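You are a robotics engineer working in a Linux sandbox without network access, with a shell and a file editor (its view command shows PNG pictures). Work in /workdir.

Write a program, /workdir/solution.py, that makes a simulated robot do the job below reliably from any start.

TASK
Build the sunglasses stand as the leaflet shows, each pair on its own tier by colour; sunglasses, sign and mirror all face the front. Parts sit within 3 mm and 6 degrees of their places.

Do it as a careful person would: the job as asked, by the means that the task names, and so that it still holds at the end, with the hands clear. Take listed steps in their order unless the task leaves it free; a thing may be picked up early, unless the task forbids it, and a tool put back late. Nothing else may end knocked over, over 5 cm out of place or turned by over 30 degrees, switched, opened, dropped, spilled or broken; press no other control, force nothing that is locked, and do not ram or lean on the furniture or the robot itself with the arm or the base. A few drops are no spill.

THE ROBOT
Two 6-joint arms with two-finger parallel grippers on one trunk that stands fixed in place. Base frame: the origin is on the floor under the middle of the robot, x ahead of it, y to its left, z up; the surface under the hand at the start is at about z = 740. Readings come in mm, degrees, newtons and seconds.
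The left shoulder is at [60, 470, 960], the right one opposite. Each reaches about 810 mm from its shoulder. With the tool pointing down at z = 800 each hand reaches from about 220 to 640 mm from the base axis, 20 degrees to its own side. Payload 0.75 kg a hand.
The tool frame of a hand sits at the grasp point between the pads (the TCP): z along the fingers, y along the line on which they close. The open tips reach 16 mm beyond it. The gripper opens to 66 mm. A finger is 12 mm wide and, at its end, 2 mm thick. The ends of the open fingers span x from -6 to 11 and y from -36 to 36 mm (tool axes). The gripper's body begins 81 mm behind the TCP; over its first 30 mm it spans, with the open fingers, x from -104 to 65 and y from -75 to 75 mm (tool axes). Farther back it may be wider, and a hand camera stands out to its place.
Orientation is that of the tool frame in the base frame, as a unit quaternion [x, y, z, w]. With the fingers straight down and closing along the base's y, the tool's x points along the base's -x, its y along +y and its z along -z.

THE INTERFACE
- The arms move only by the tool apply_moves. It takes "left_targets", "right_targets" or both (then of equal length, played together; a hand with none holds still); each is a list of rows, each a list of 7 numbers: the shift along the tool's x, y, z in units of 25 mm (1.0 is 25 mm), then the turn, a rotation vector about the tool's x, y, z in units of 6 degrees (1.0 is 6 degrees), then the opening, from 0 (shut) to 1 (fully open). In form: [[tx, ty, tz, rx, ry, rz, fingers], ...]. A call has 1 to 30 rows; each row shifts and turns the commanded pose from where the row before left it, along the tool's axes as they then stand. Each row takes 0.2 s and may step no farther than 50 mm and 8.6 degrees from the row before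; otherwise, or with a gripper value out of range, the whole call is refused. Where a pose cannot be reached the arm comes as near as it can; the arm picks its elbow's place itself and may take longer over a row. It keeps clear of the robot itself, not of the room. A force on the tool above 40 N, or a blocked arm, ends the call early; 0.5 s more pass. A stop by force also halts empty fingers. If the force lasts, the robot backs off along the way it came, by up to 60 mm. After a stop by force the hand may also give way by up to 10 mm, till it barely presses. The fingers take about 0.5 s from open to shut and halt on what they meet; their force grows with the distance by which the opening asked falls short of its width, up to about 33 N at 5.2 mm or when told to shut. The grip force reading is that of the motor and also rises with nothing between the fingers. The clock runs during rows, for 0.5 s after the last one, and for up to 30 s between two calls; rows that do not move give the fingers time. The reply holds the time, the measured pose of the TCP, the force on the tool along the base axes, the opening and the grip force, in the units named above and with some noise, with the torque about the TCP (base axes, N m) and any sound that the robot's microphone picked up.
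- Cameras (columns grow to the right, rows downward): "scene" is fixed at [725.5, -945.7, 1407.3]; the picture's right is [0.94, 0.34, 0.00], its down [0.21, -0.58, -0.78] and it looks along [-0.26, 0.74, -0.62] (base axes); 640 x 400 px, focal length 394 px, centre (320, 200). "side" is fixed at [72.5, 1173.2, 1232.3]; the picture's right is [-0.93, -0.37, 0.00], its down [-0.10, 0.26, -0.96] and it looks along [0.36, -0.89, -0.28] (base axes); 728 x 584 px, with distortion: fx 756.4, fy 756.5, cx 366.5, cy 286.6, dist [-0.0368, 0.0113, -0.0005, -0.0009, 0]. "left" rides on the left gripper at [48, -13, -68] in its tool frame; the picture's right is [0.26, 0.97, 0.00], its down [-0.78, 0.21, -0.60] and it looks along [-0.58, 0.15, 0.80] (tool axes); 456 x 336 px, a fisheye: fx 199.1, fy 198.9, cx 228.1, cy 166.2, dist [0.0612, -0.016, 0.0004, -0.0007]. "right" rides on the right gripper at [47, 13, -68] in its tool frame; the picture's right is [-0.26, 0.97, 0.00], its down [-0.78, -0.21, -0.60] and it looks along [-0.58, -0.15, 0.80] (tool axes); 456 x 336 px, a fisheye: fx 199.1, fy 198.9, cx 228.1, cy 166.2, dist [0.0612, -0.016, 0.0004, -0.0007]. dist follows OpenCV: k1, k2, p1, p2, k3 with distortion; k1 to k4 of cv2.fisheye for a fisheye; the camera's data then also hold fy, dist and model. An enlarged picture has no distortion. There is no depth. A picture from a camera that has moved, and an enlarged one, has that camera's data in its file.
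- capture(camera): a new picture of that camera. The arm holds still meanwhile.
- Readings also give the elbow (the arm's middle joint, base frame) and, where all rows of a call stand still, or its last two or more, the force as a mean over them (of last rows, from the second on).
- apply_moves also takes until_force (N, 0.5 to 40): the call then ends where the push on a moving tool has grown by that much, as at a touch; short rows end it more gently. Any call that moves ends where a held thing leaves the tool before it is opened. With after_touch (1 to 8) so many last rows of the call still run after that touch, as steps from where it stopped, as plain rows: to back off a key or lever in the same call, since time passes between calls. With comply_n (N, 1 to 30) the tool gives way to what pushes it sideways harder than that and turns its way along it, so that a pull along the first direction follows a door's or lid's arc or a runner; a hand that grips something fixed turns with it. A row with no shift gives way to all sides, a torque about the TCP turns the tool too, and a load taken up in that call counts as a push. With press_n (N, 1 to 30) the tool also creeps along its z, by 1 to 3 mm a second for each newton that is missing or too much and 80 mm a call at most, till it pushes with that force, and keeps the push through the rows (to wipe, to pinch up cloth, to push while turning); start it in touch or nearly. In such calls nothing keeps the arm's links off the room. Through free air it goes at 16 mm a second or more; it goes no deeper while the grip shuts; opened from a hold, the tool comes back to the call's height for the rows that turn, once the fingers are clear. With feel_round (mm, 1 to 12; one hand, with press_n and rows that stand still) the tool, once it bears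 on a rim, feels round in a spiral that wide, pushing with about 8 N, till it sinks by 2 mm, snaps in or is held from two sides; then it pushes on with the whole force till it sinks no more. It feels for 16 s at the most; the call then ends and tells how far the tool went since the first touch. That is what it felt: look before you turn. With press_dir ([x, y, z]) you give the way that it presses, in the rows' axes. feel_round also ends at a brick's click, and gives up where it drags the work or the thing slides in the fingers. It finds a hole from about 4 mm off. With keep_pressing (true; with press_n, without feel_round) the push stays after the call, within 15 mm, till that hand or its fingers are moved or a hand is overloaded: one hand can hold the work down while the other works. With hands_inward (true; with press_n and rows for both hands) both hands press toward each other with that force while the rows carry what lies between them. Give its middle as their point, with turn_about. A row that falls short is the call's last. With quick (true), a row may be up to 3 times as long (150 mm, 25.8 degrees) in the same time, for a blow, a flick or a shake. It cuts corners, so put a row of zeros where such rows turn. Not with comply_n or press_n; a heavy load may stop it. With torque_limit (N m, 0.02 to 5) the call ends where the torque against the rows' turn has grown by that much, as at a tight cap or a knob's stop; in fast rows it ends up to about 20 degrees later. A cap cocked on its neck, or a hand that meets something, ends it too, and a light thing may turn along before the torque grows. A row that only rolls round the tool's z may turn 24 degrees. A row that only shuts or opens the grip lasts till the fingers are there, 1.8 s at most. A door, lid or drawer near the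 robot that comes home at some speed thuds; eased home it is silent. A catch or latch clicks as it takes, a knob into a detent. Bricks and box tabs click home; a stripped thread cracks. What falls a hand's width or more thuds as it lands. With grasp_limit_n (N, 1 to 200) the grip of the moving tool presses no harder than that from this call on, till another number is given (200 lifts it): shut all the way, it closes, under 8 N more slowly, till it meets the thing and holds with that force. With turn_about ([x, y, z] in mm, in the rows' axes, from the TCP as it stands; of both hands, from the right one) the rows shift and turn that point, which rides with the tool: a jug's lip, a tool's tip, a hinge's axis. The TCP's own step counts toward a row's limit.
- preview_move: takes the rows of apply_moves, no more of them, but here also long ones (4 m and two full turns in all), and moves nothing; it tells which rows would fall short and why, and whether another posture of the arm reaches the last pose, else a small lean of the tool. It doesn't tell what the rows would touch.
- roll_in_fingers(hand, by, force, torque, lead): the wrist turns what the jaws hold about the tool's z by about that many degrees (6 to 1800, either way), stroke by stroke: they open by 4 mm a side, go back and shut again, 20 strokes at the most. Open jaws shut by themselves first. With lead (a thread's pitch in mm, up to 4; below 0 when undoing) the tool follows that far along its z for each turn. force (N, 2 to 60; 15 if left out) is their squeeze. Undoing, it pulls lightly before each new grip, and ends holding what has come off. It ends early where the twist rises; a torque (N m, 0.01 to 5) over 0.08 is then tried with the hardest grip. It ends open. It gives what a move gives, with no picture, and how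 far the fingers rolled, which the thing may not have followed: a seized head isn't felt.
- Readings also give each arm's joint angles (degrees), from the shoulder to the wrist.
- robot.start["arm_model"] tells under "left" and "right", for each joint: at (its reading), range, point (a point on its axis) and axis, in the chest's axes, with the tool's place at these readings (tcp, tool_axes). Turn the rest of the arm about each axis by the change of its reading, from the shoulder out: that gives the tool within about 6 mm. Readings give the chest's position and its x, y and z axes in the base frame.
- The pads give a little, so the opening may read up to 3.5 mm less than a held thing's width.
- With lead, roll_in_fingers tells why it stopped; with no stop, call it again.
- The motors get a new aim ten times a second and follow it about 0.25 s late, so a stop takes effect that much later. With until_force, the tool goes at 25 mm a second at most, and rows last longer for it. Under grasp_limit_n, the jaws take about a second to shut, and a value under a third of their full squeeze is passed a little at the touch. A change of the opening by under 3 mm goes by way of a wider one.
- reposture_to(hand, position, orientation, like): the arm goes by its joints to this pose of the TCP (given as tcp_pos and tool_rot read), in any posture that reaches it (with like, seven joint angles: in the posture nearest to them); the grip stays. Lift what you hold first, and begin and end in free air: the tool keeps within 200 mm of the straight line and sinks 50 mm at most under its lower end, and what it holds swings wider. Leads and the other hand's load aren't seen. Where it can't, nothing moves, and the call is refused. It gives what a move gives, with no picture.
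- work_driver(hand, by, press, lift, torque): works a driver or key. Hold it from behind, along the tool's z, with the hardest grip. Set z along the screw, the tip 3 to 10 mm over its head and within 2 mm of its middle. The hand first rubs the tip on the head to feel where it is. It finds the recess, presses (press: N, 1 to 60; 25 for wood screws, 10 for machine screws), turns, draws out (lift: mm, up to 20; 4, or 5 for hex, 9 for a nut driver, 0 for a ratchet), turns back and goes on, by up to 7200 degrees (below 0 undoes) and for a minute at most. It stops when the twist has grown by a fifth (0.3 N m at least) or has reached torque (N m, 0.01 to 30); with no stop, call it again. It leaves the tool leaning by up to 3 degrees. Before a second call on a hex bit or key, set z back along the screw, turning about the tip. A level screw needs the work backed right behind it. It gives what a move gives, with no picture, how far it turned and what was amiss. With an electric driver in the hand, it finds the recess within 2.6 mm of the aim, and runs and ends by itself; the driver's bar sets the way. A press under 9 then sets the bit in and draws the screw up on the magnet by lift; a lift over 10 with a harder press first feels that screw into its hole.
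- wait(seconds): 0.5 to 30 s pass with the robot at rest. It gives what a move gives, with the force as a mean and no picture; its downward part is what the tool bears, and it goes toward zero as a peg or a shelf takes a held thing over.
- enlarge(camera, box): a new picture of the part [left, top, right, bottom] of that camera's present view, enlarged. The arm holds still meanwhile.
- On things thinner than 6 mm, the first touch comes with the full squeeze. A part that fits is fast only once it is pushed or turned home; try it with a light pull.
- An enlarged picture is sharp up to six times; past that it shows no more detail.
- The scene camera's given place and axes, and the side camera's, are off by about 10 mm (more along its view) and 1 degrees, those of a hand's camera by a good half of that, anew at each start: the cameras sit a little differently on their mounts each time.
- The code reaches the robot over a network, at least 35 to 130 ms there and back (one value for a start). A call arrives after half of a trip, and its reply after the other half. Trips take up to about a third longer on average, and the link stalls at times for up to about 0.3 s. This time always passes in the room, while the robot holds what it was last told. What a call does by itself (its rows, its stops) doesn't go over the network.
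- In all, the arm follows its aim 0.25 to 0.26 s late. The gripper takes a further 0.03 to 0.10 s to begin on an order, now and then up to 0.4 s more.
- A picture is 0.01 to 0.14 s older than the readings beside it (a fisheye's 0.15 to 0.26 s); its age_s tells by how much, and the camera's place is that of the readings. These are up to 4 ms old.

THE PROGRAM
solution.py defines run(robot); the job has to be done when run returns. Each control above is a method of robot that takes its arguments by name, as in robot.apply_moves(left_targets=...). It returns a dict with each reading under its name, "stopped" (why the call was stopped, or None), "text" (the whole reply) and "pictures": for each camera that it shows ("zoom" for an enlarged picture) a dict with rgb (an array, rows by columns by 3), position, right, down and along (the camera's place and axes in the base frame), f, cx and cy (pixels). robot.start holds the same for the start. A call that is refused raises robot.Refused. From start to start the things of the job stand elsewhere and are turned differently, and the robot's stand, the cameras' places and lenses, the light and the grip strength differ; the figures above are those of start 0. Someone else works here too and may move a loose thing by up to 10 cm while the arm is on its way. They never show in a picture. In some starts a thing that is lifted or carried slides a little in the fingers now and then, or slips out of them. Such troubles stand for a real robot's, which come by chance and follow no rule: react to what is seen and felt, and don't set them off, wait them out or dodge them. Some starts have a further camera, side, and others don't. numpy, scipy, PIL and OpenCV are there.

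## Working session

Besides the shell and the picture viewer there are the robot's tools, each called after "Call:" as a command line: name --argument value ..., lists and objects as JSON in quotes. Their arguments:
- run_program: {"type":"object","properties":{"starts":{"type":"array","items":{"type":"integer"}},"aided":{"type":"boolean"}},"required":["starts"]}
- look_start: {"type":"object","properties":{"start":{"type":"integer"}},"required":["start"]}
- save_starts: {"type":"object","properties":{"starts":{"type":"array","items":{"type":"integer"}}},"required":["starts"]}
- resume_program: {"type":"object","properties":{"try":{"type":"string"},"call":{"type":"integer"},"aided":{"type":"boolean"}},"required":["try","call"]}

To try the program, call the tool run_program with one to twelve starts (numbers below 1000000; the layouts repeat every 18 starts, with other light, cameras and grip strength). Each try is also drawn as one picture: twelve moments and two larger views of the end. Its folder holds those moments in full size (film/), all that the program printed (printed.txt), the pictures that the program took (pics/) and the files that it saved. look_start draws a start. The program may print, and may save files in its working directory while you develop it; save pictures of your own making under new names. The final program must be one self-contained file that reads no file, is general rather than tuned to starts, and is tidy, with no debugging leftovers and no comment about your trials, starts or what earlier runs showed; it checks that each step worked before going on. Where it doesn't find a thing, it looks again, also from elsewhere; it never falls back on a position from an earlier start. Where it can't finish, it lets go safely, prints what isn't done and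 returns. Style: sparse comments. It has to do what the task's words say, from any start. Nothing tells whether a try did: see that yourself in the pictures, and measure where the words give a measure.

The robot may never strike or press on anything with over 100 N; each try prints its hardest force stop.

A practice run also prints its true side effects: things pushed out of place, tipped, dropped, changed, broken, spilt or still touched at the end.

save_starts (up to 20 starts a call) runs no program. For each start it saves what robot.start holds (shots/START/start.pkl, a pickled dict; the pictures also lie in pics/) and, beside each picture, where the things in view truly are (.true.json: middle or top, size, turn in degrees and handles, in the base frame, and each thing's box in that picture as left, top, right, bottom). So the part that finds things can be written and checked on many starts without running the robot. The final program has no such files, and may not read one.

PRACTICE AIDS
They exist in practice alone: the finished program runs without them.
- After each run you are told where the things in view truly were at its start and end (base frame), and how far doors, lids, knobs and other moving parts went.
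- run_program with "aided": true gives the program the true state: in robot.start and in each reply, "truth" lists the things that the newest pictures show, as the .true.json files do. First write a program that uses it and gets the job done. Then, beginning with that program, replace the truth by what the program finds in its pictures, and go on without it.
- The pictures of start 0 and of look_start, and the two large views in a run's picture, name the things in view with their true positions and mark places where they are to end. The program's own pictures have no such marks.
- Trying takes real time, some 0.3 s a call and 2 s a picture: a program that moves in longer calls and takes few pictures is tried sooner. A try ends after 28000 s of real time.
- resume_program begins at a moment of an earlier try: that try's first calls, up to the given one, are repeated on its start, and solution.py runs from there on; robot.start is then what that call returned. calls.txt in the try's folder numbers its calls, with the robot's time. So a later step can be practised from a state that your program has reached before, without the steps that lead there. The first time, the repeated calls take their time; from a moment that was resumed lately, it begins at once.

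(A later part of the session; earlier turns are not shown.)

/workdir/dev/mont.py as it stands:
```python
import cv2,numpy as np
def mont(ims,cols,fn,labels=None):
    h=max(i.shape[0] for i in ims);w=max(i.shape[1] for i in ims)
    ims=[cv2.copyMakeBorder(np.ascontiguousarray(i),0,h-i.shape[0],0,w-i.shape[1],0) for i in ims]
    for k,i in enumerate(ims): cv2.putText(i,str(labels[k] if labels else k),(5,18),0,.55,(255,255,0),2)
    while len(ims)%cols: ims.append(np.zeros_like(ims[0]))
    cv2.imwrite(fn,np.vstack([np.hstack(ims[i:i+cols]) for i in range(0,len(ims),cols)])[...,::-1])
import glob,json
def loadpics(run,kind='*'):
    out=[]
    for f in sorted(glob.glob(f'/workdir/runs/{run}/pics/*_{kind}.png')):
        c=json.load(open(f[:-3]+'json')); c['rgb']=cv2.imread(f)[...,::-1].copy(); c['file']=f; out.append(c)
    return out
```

View /workdir/start0/pics/000_scene.png

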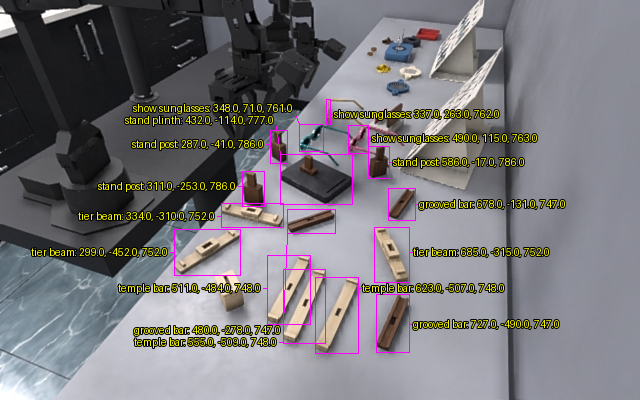

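```bash
cd /workdir; ls runs/002_start0/pics runs/003_start0/pics | head -70; python - <<'E'
import pickle,collections
D=pickle.load(open('runs/006_start0/log.pkl','rb'))
print(collections.Counter((l['name'],l['arm']) for l in D['log'])); print(D['log'][0].keys())
E
```

```text
runs/002_start0/pics:
000_left.json
000_left.png
000_right.json
000_right.png
000_scene.json
000_scene.png
000_side.json
000_side.png
001_zoom.json
001_zoom.png
002_zoom.json
002_zoom.png
003_zoom.json
003_zoom.png
004_zoom.json
004_zoom.png
005_zoom.json
005_zoom.png
006_zoom.json
006_zoom.png
007_zoom.json
007_zoom.png
008_zoom.json
008_zoom.png
009_zoom.json
009_zoom.png
010_zoom.json
010_zoom.png

runs/003_start0/pics:
000_left.json
000_left.png
000_right.json
000_right.png
000_scene.json
000_scene.png
000_side.json
000_side.png
036_right.json
036_right.png
037_zoom.json
037_zoom.png
038_zoom.json
038_zoom.png
039_zoom.json
039_zoom.png
040_zoom.json
040_zoom.png
041_zoom.json
041_zoom.png
Counter({('any', 'right'): 45, ('any', 'left'): 25, ('fingers', 'right'): 10, ('fingers', 'left'): 10, ('gripper', 'left'): 8, ('holder', 'left'): 6, ('cap', 'right'): 5, ('yellow', 'left'): 4, ('teal', 'left'): 4, ('pink', 'left'): 4})
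dict_keys(['name', 'arm', 'q', 'T', 'cmd', 'pic', 'width', 'force'])
```

```bash
cd /workdir/dev; python - <<'E'
from mont import *
P=loadpics('003_start0','zoom'); print(len(P),[p['rgb'].shape for p in P])
mont([p['rgb'] for p in P[1:5]],2,'/workdir/v/z.png')
import pickle
D=pickle.load(open('../runs/006_start0/log.pkl','rb'))
mont([l['pic']['rgb'] for l in D['log'] if l['name'] in('holder',)],3,'/workdir/v/m0.png')
mont([l['pic']['rgb'] for l in D['log'] if l['name'] in('yellow','teal','pink')],4,'/workdir/v/m1.png')
E
```

```text
5 [(456, 456, 3), (456, 456, 3), (456, 456, 3), (456, 456, 3), (456, 456, 3)]
```

View /workdir/v/z.png

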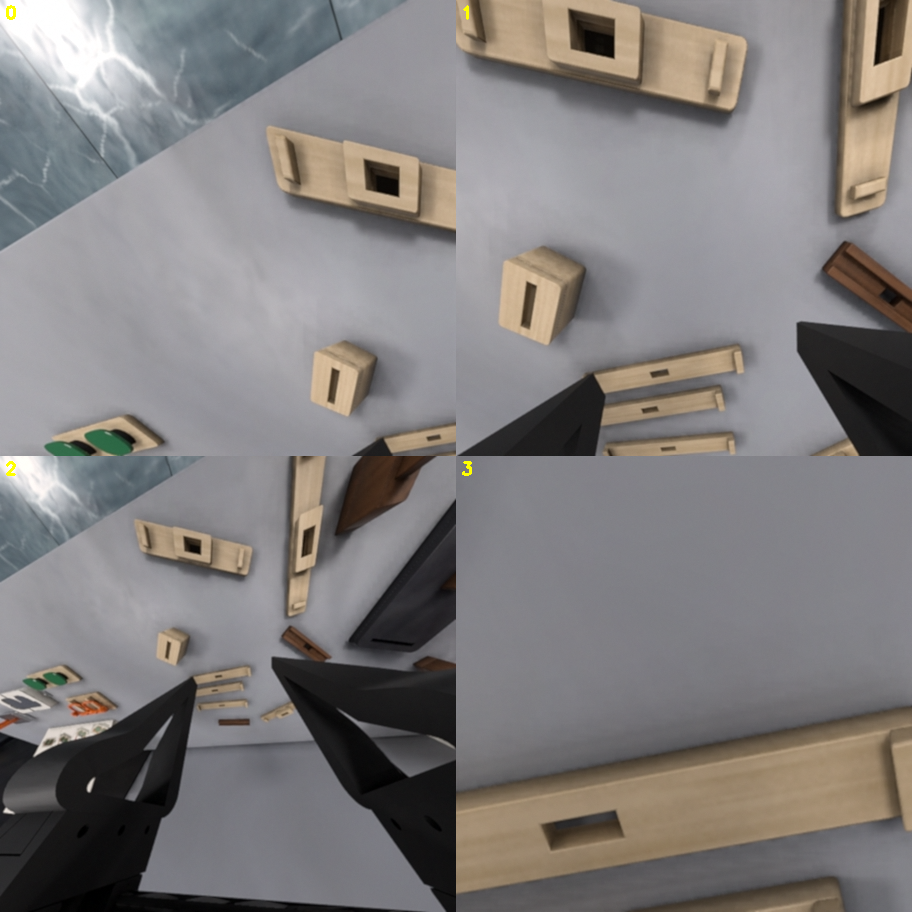

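View /workdir/v/m0.png

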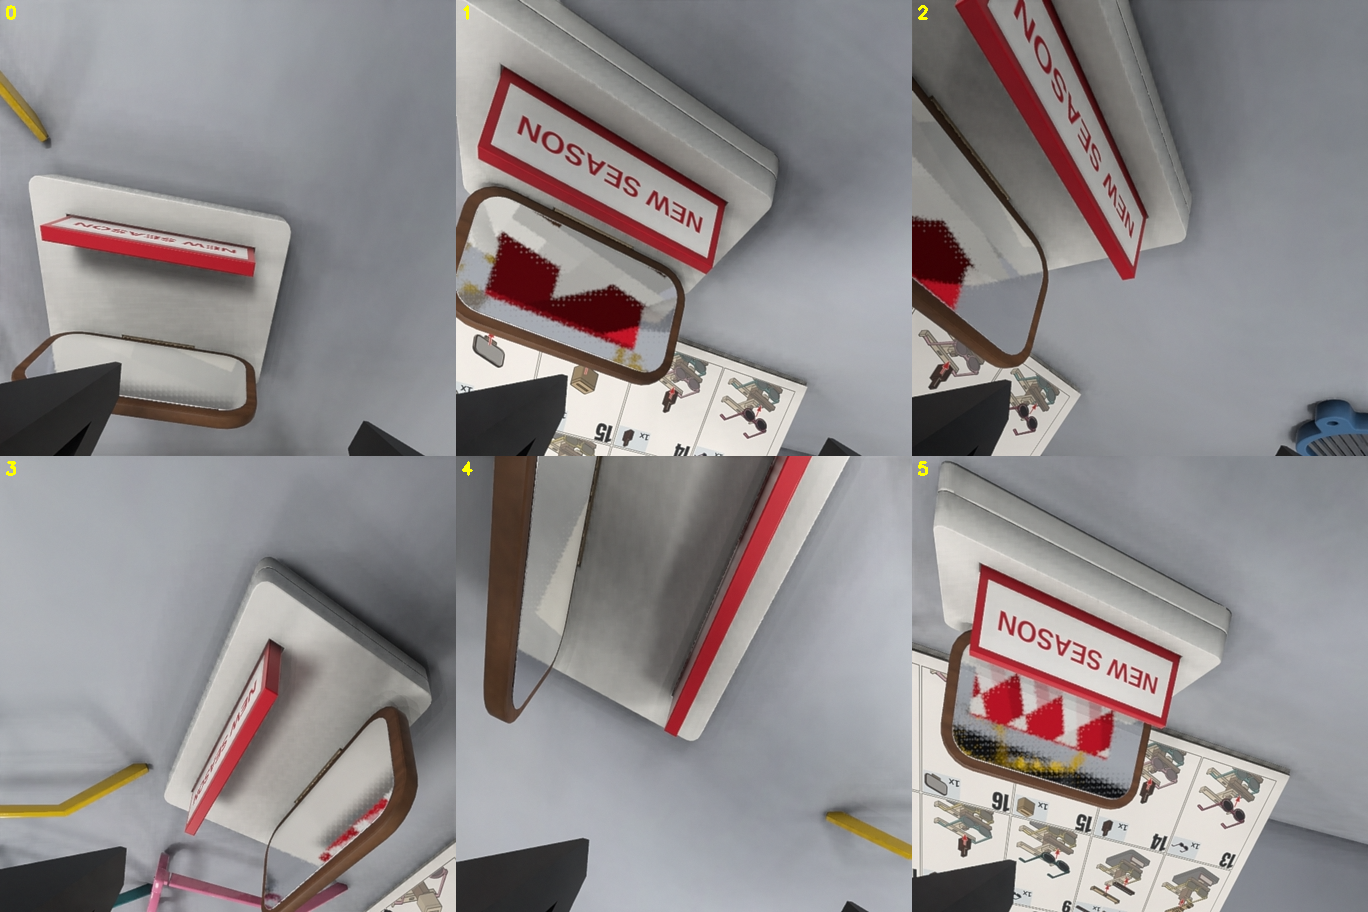

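View /workdir/v/m1.png

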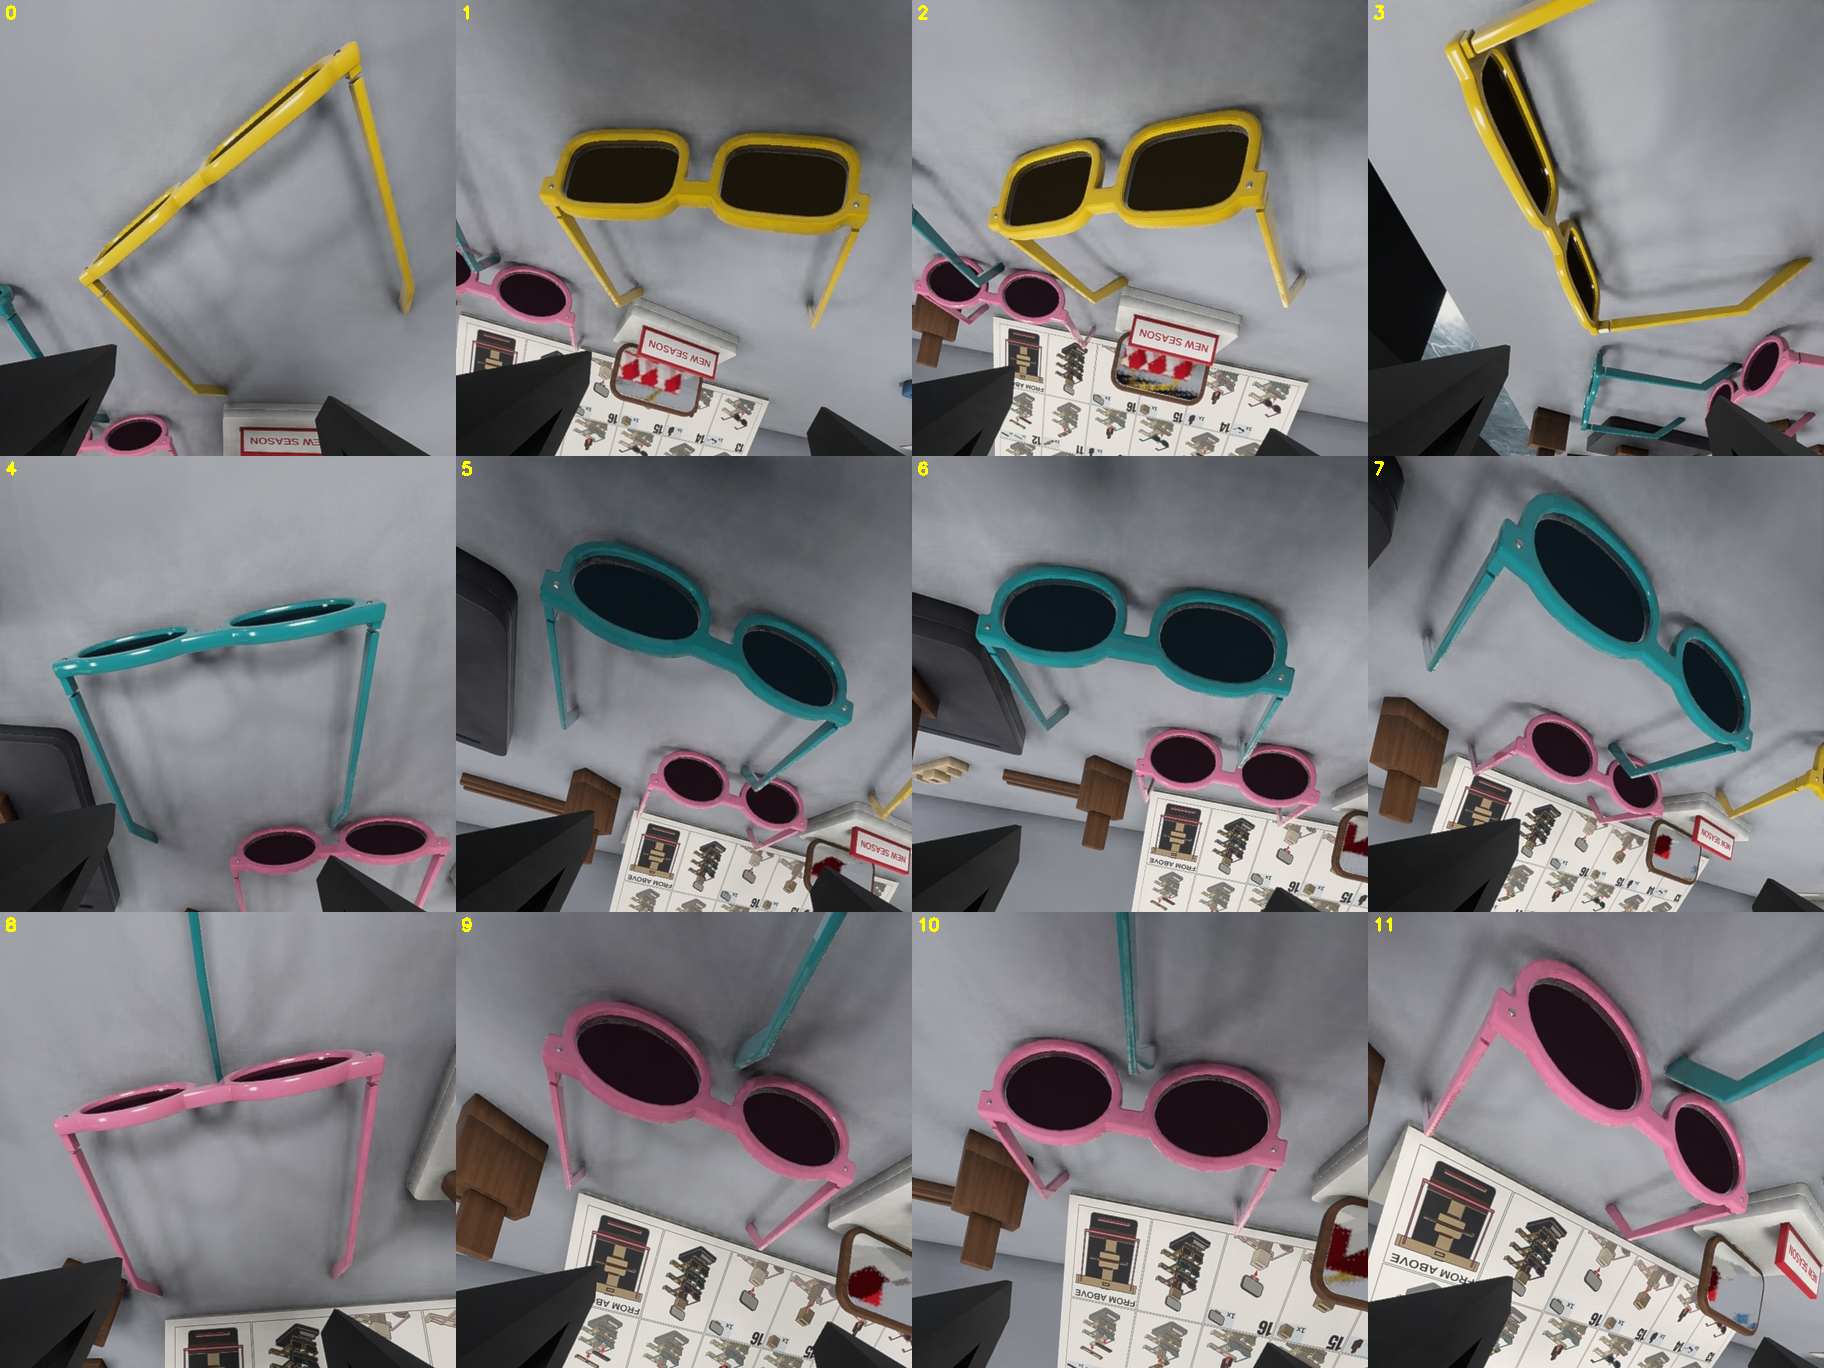

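```bash
cd /workdir/dev; python - <<'E'
from mont import *
P=loadpics('002_start0','zoom'); print(len(P),[p['rgb'].shape for p in P])
mont([cv2.resize(p['rgb'],None,fx=.5,fy=.5,interpolation=cv2.INTER_AREA) for p in P],4,'/workdir/v/z.png')
E
ls -la /workdir/v /workdir/pics | head -30
```

```text
10 [(581, 728, 3), (581, 728, 3), (581, 728, 3), (581, 728, 3), (581, 728, 3), (581, 728, 3), (581, 728, 3), (400, 640, 3), (400, 640, 3), (400, 640, 3)]
/workdir/pics:
total 8
drwxr-xr-x 2 agent agent 4096 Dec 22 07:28 .
drwxr-xr-x 8 agent agent 4096 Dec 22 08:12 ..

/workdir/v:
total 14388
drwxr-xr-x 2 agent agent    4096 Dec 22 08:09 .
drwxr-xr-x 8 agent agent    4096 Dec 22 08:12 ..
-rw-r--r-- 1 agent agent 1594181 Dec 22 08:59 m0.png
-rw-r--r-- 1 agent agent 3292190 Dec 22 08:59 m1.png
-rw-r--r-- 1 agent agent 1689268 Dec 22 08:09 m2.png
-rw-r--r-- 1 agent agent 2230659 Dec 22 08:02 sc0.png
-rw-r--r-- 1 agent agent 2204224 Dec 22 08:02 sc1.png
-rw-r--r-- 1 agent agent 2316088 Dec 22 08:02 sc2.png
-rw-r--r-- 1 agent agent 1382404 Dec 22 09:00 z.png
```

View /workdir/v/z.png

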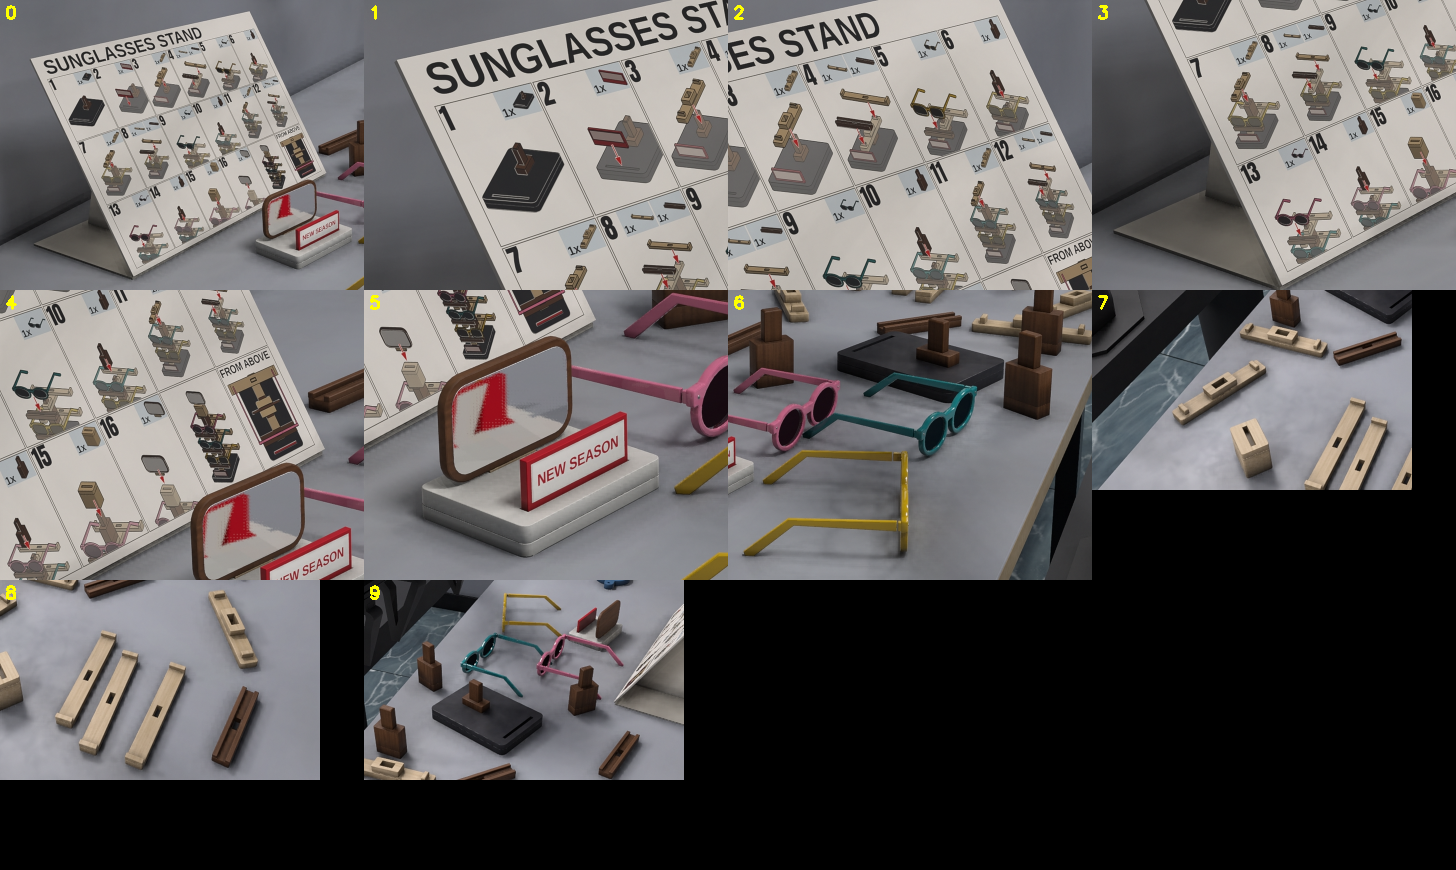

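```bash
cd /workdir/dev; python - <<'E'
from mont import *
P=loadpics('002_start0','zoom')
a=P[2]['rgb'][60:420,:]; b=P[4]['rgb'][90:450,:]
mont([cv2.resize(x,None,fx=1.8,fy=1.8,interpolation=cv2.INTER_CUBIC) for x in (a,b)],1,'/workdir/v/z.png')
E
```

```text
(no output)
```

View /workdir/v/z.png

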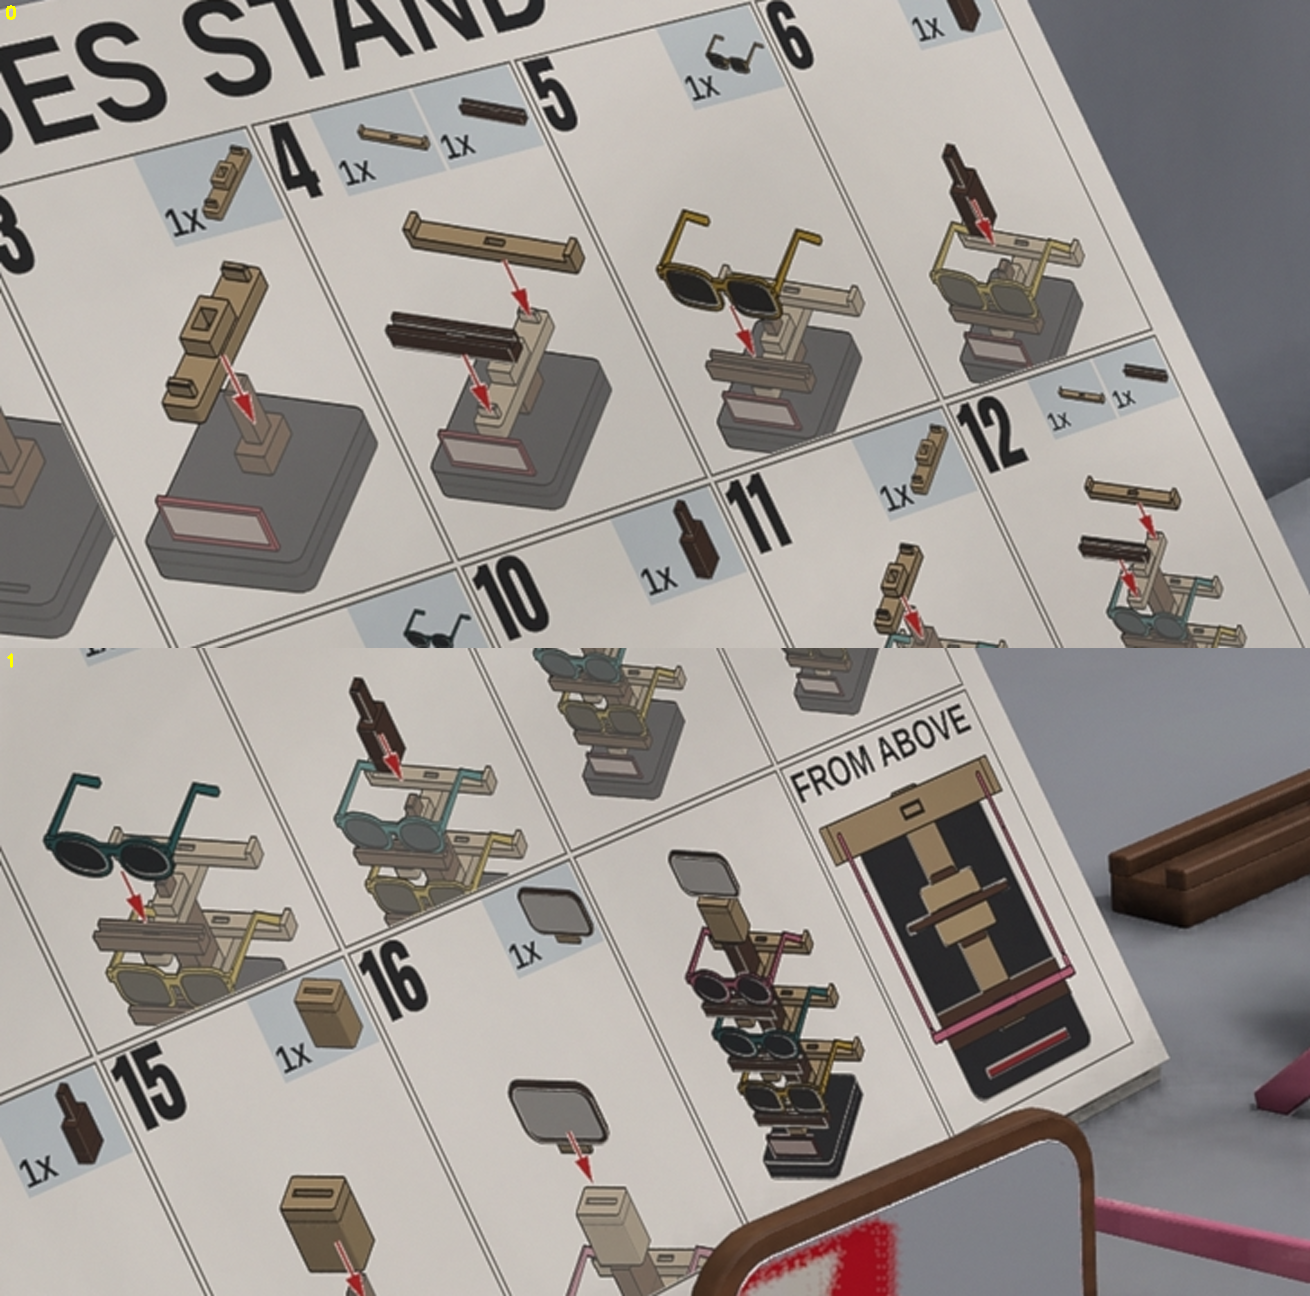

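```bash
cd /workdir/dev; python - <<'E'
import pickle,numpy as np
from mont import *
np.set_printoptions(precision=4,suppress=True,linewidth=170)
for st in (0,5):
  S=pickle.load(open(f'../shots/{st}/start.pkl','rb'))
  m=S['arm_model']['right']
  if st==0:
    for k,v in m.items(): print(k,v)
    print({k:v for k,v in S['pictures']['right'].items() if k!='rgb'}); print(S['right_tool_rot'],S['right_tcp_pos'],S['right_joint angles'])
  print(S['chest position'],S['chest axes'],m['point'][0],S['arm_model']['left']['point'][0],S['left_tcp_pos'],S['right_tcp_pos'])
P=loadpics('007_start1','zoom')
mont([p['rgb'] for p in P],4,'/workdir/v/z.png')
E
```

```text
at [7.59, 0.86, 0.0, 88.41, 0.12, 91.52, 7.42]
range [[-175.0, 175.0], [-104.0, 70.0], [0.0, 0.0], [2.0, 178.0], [-175.0, 175.0], [-105.0, 126.0], [-175.0, 175.0]]
point [[60.0, -470.0, -48.0], [60.0, -470.0, 0.0], [60.0, -470.0, 0.0], [123.5, -461.5, 299.1], [321.7, -435.1, 301.6], [420.8, -421.9, 302.9], [419.4, -421.9, 198.2]]
axis [[0.0, 0.0, 1.0], [-0.132, 0.9912, 0.0], [0.0, 0.0, 0.0], [-0.132, 0.9912, 0.0], [0.9912, 0.132, 0.0128], [-0.132, 0.9912, 0.0022], [-0.0138, 0.0003, -0.9999]]
slides [False, False, False, False, False, False, False]
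tcp [418.1, -421.9, 103.2]
tool_axes [[-0.9999, -0.0022, 0.013], [-0.0022, 1.0, 0.0004], [-0.013, 0.0003, -0.9999]]
{'position': array([ 371.4, -410. , 1131.3]), 'right': array([ 0.2535,  0.9673, -0.003 ]), 'down': array([ 0.784 , -0.2037,  0.5864]), 'along': array([ 0.5667, -0.151 , -0.81  ]), 'f': 199.1, 'cx': 228.1, 'cy': 166.2, 'fy': 198.9, 'dist': array([ 0.0612, -0.016 ,  0.0004, -0.0007]), 'model': 'fisheye', 'age_s': 0.159}
[-0.001, 1.0, 0.0, -0.006] [418.3, -422.1, 1063.2] [7.6, 0.9, 0.0, 88.4, 0.1, 91.5, 7.4]
[-0.1, 0.0, 960.0] [[1.0, 0.0, 0.0], [0.0, 1.0, 0.0], [0.0, 0.0, 1.0]] [60.0, -470.0, -48.0] [60.0, 470.0, -48.0] [351.5, -1.9, 959.0] [418.3, -422.1, 1063.2]
[0.1, 0.0, 960.0] [[1.0, 0.0, 0.0], [0.0, 1.0, 0.0], [0.0, 0.0, 1.0]] [60.0, -470.0, -48.0] [60.0, 470.0, -48.1] [351.2, -16.6, 953.9] [379.1, -363.7, 1078.7]
```

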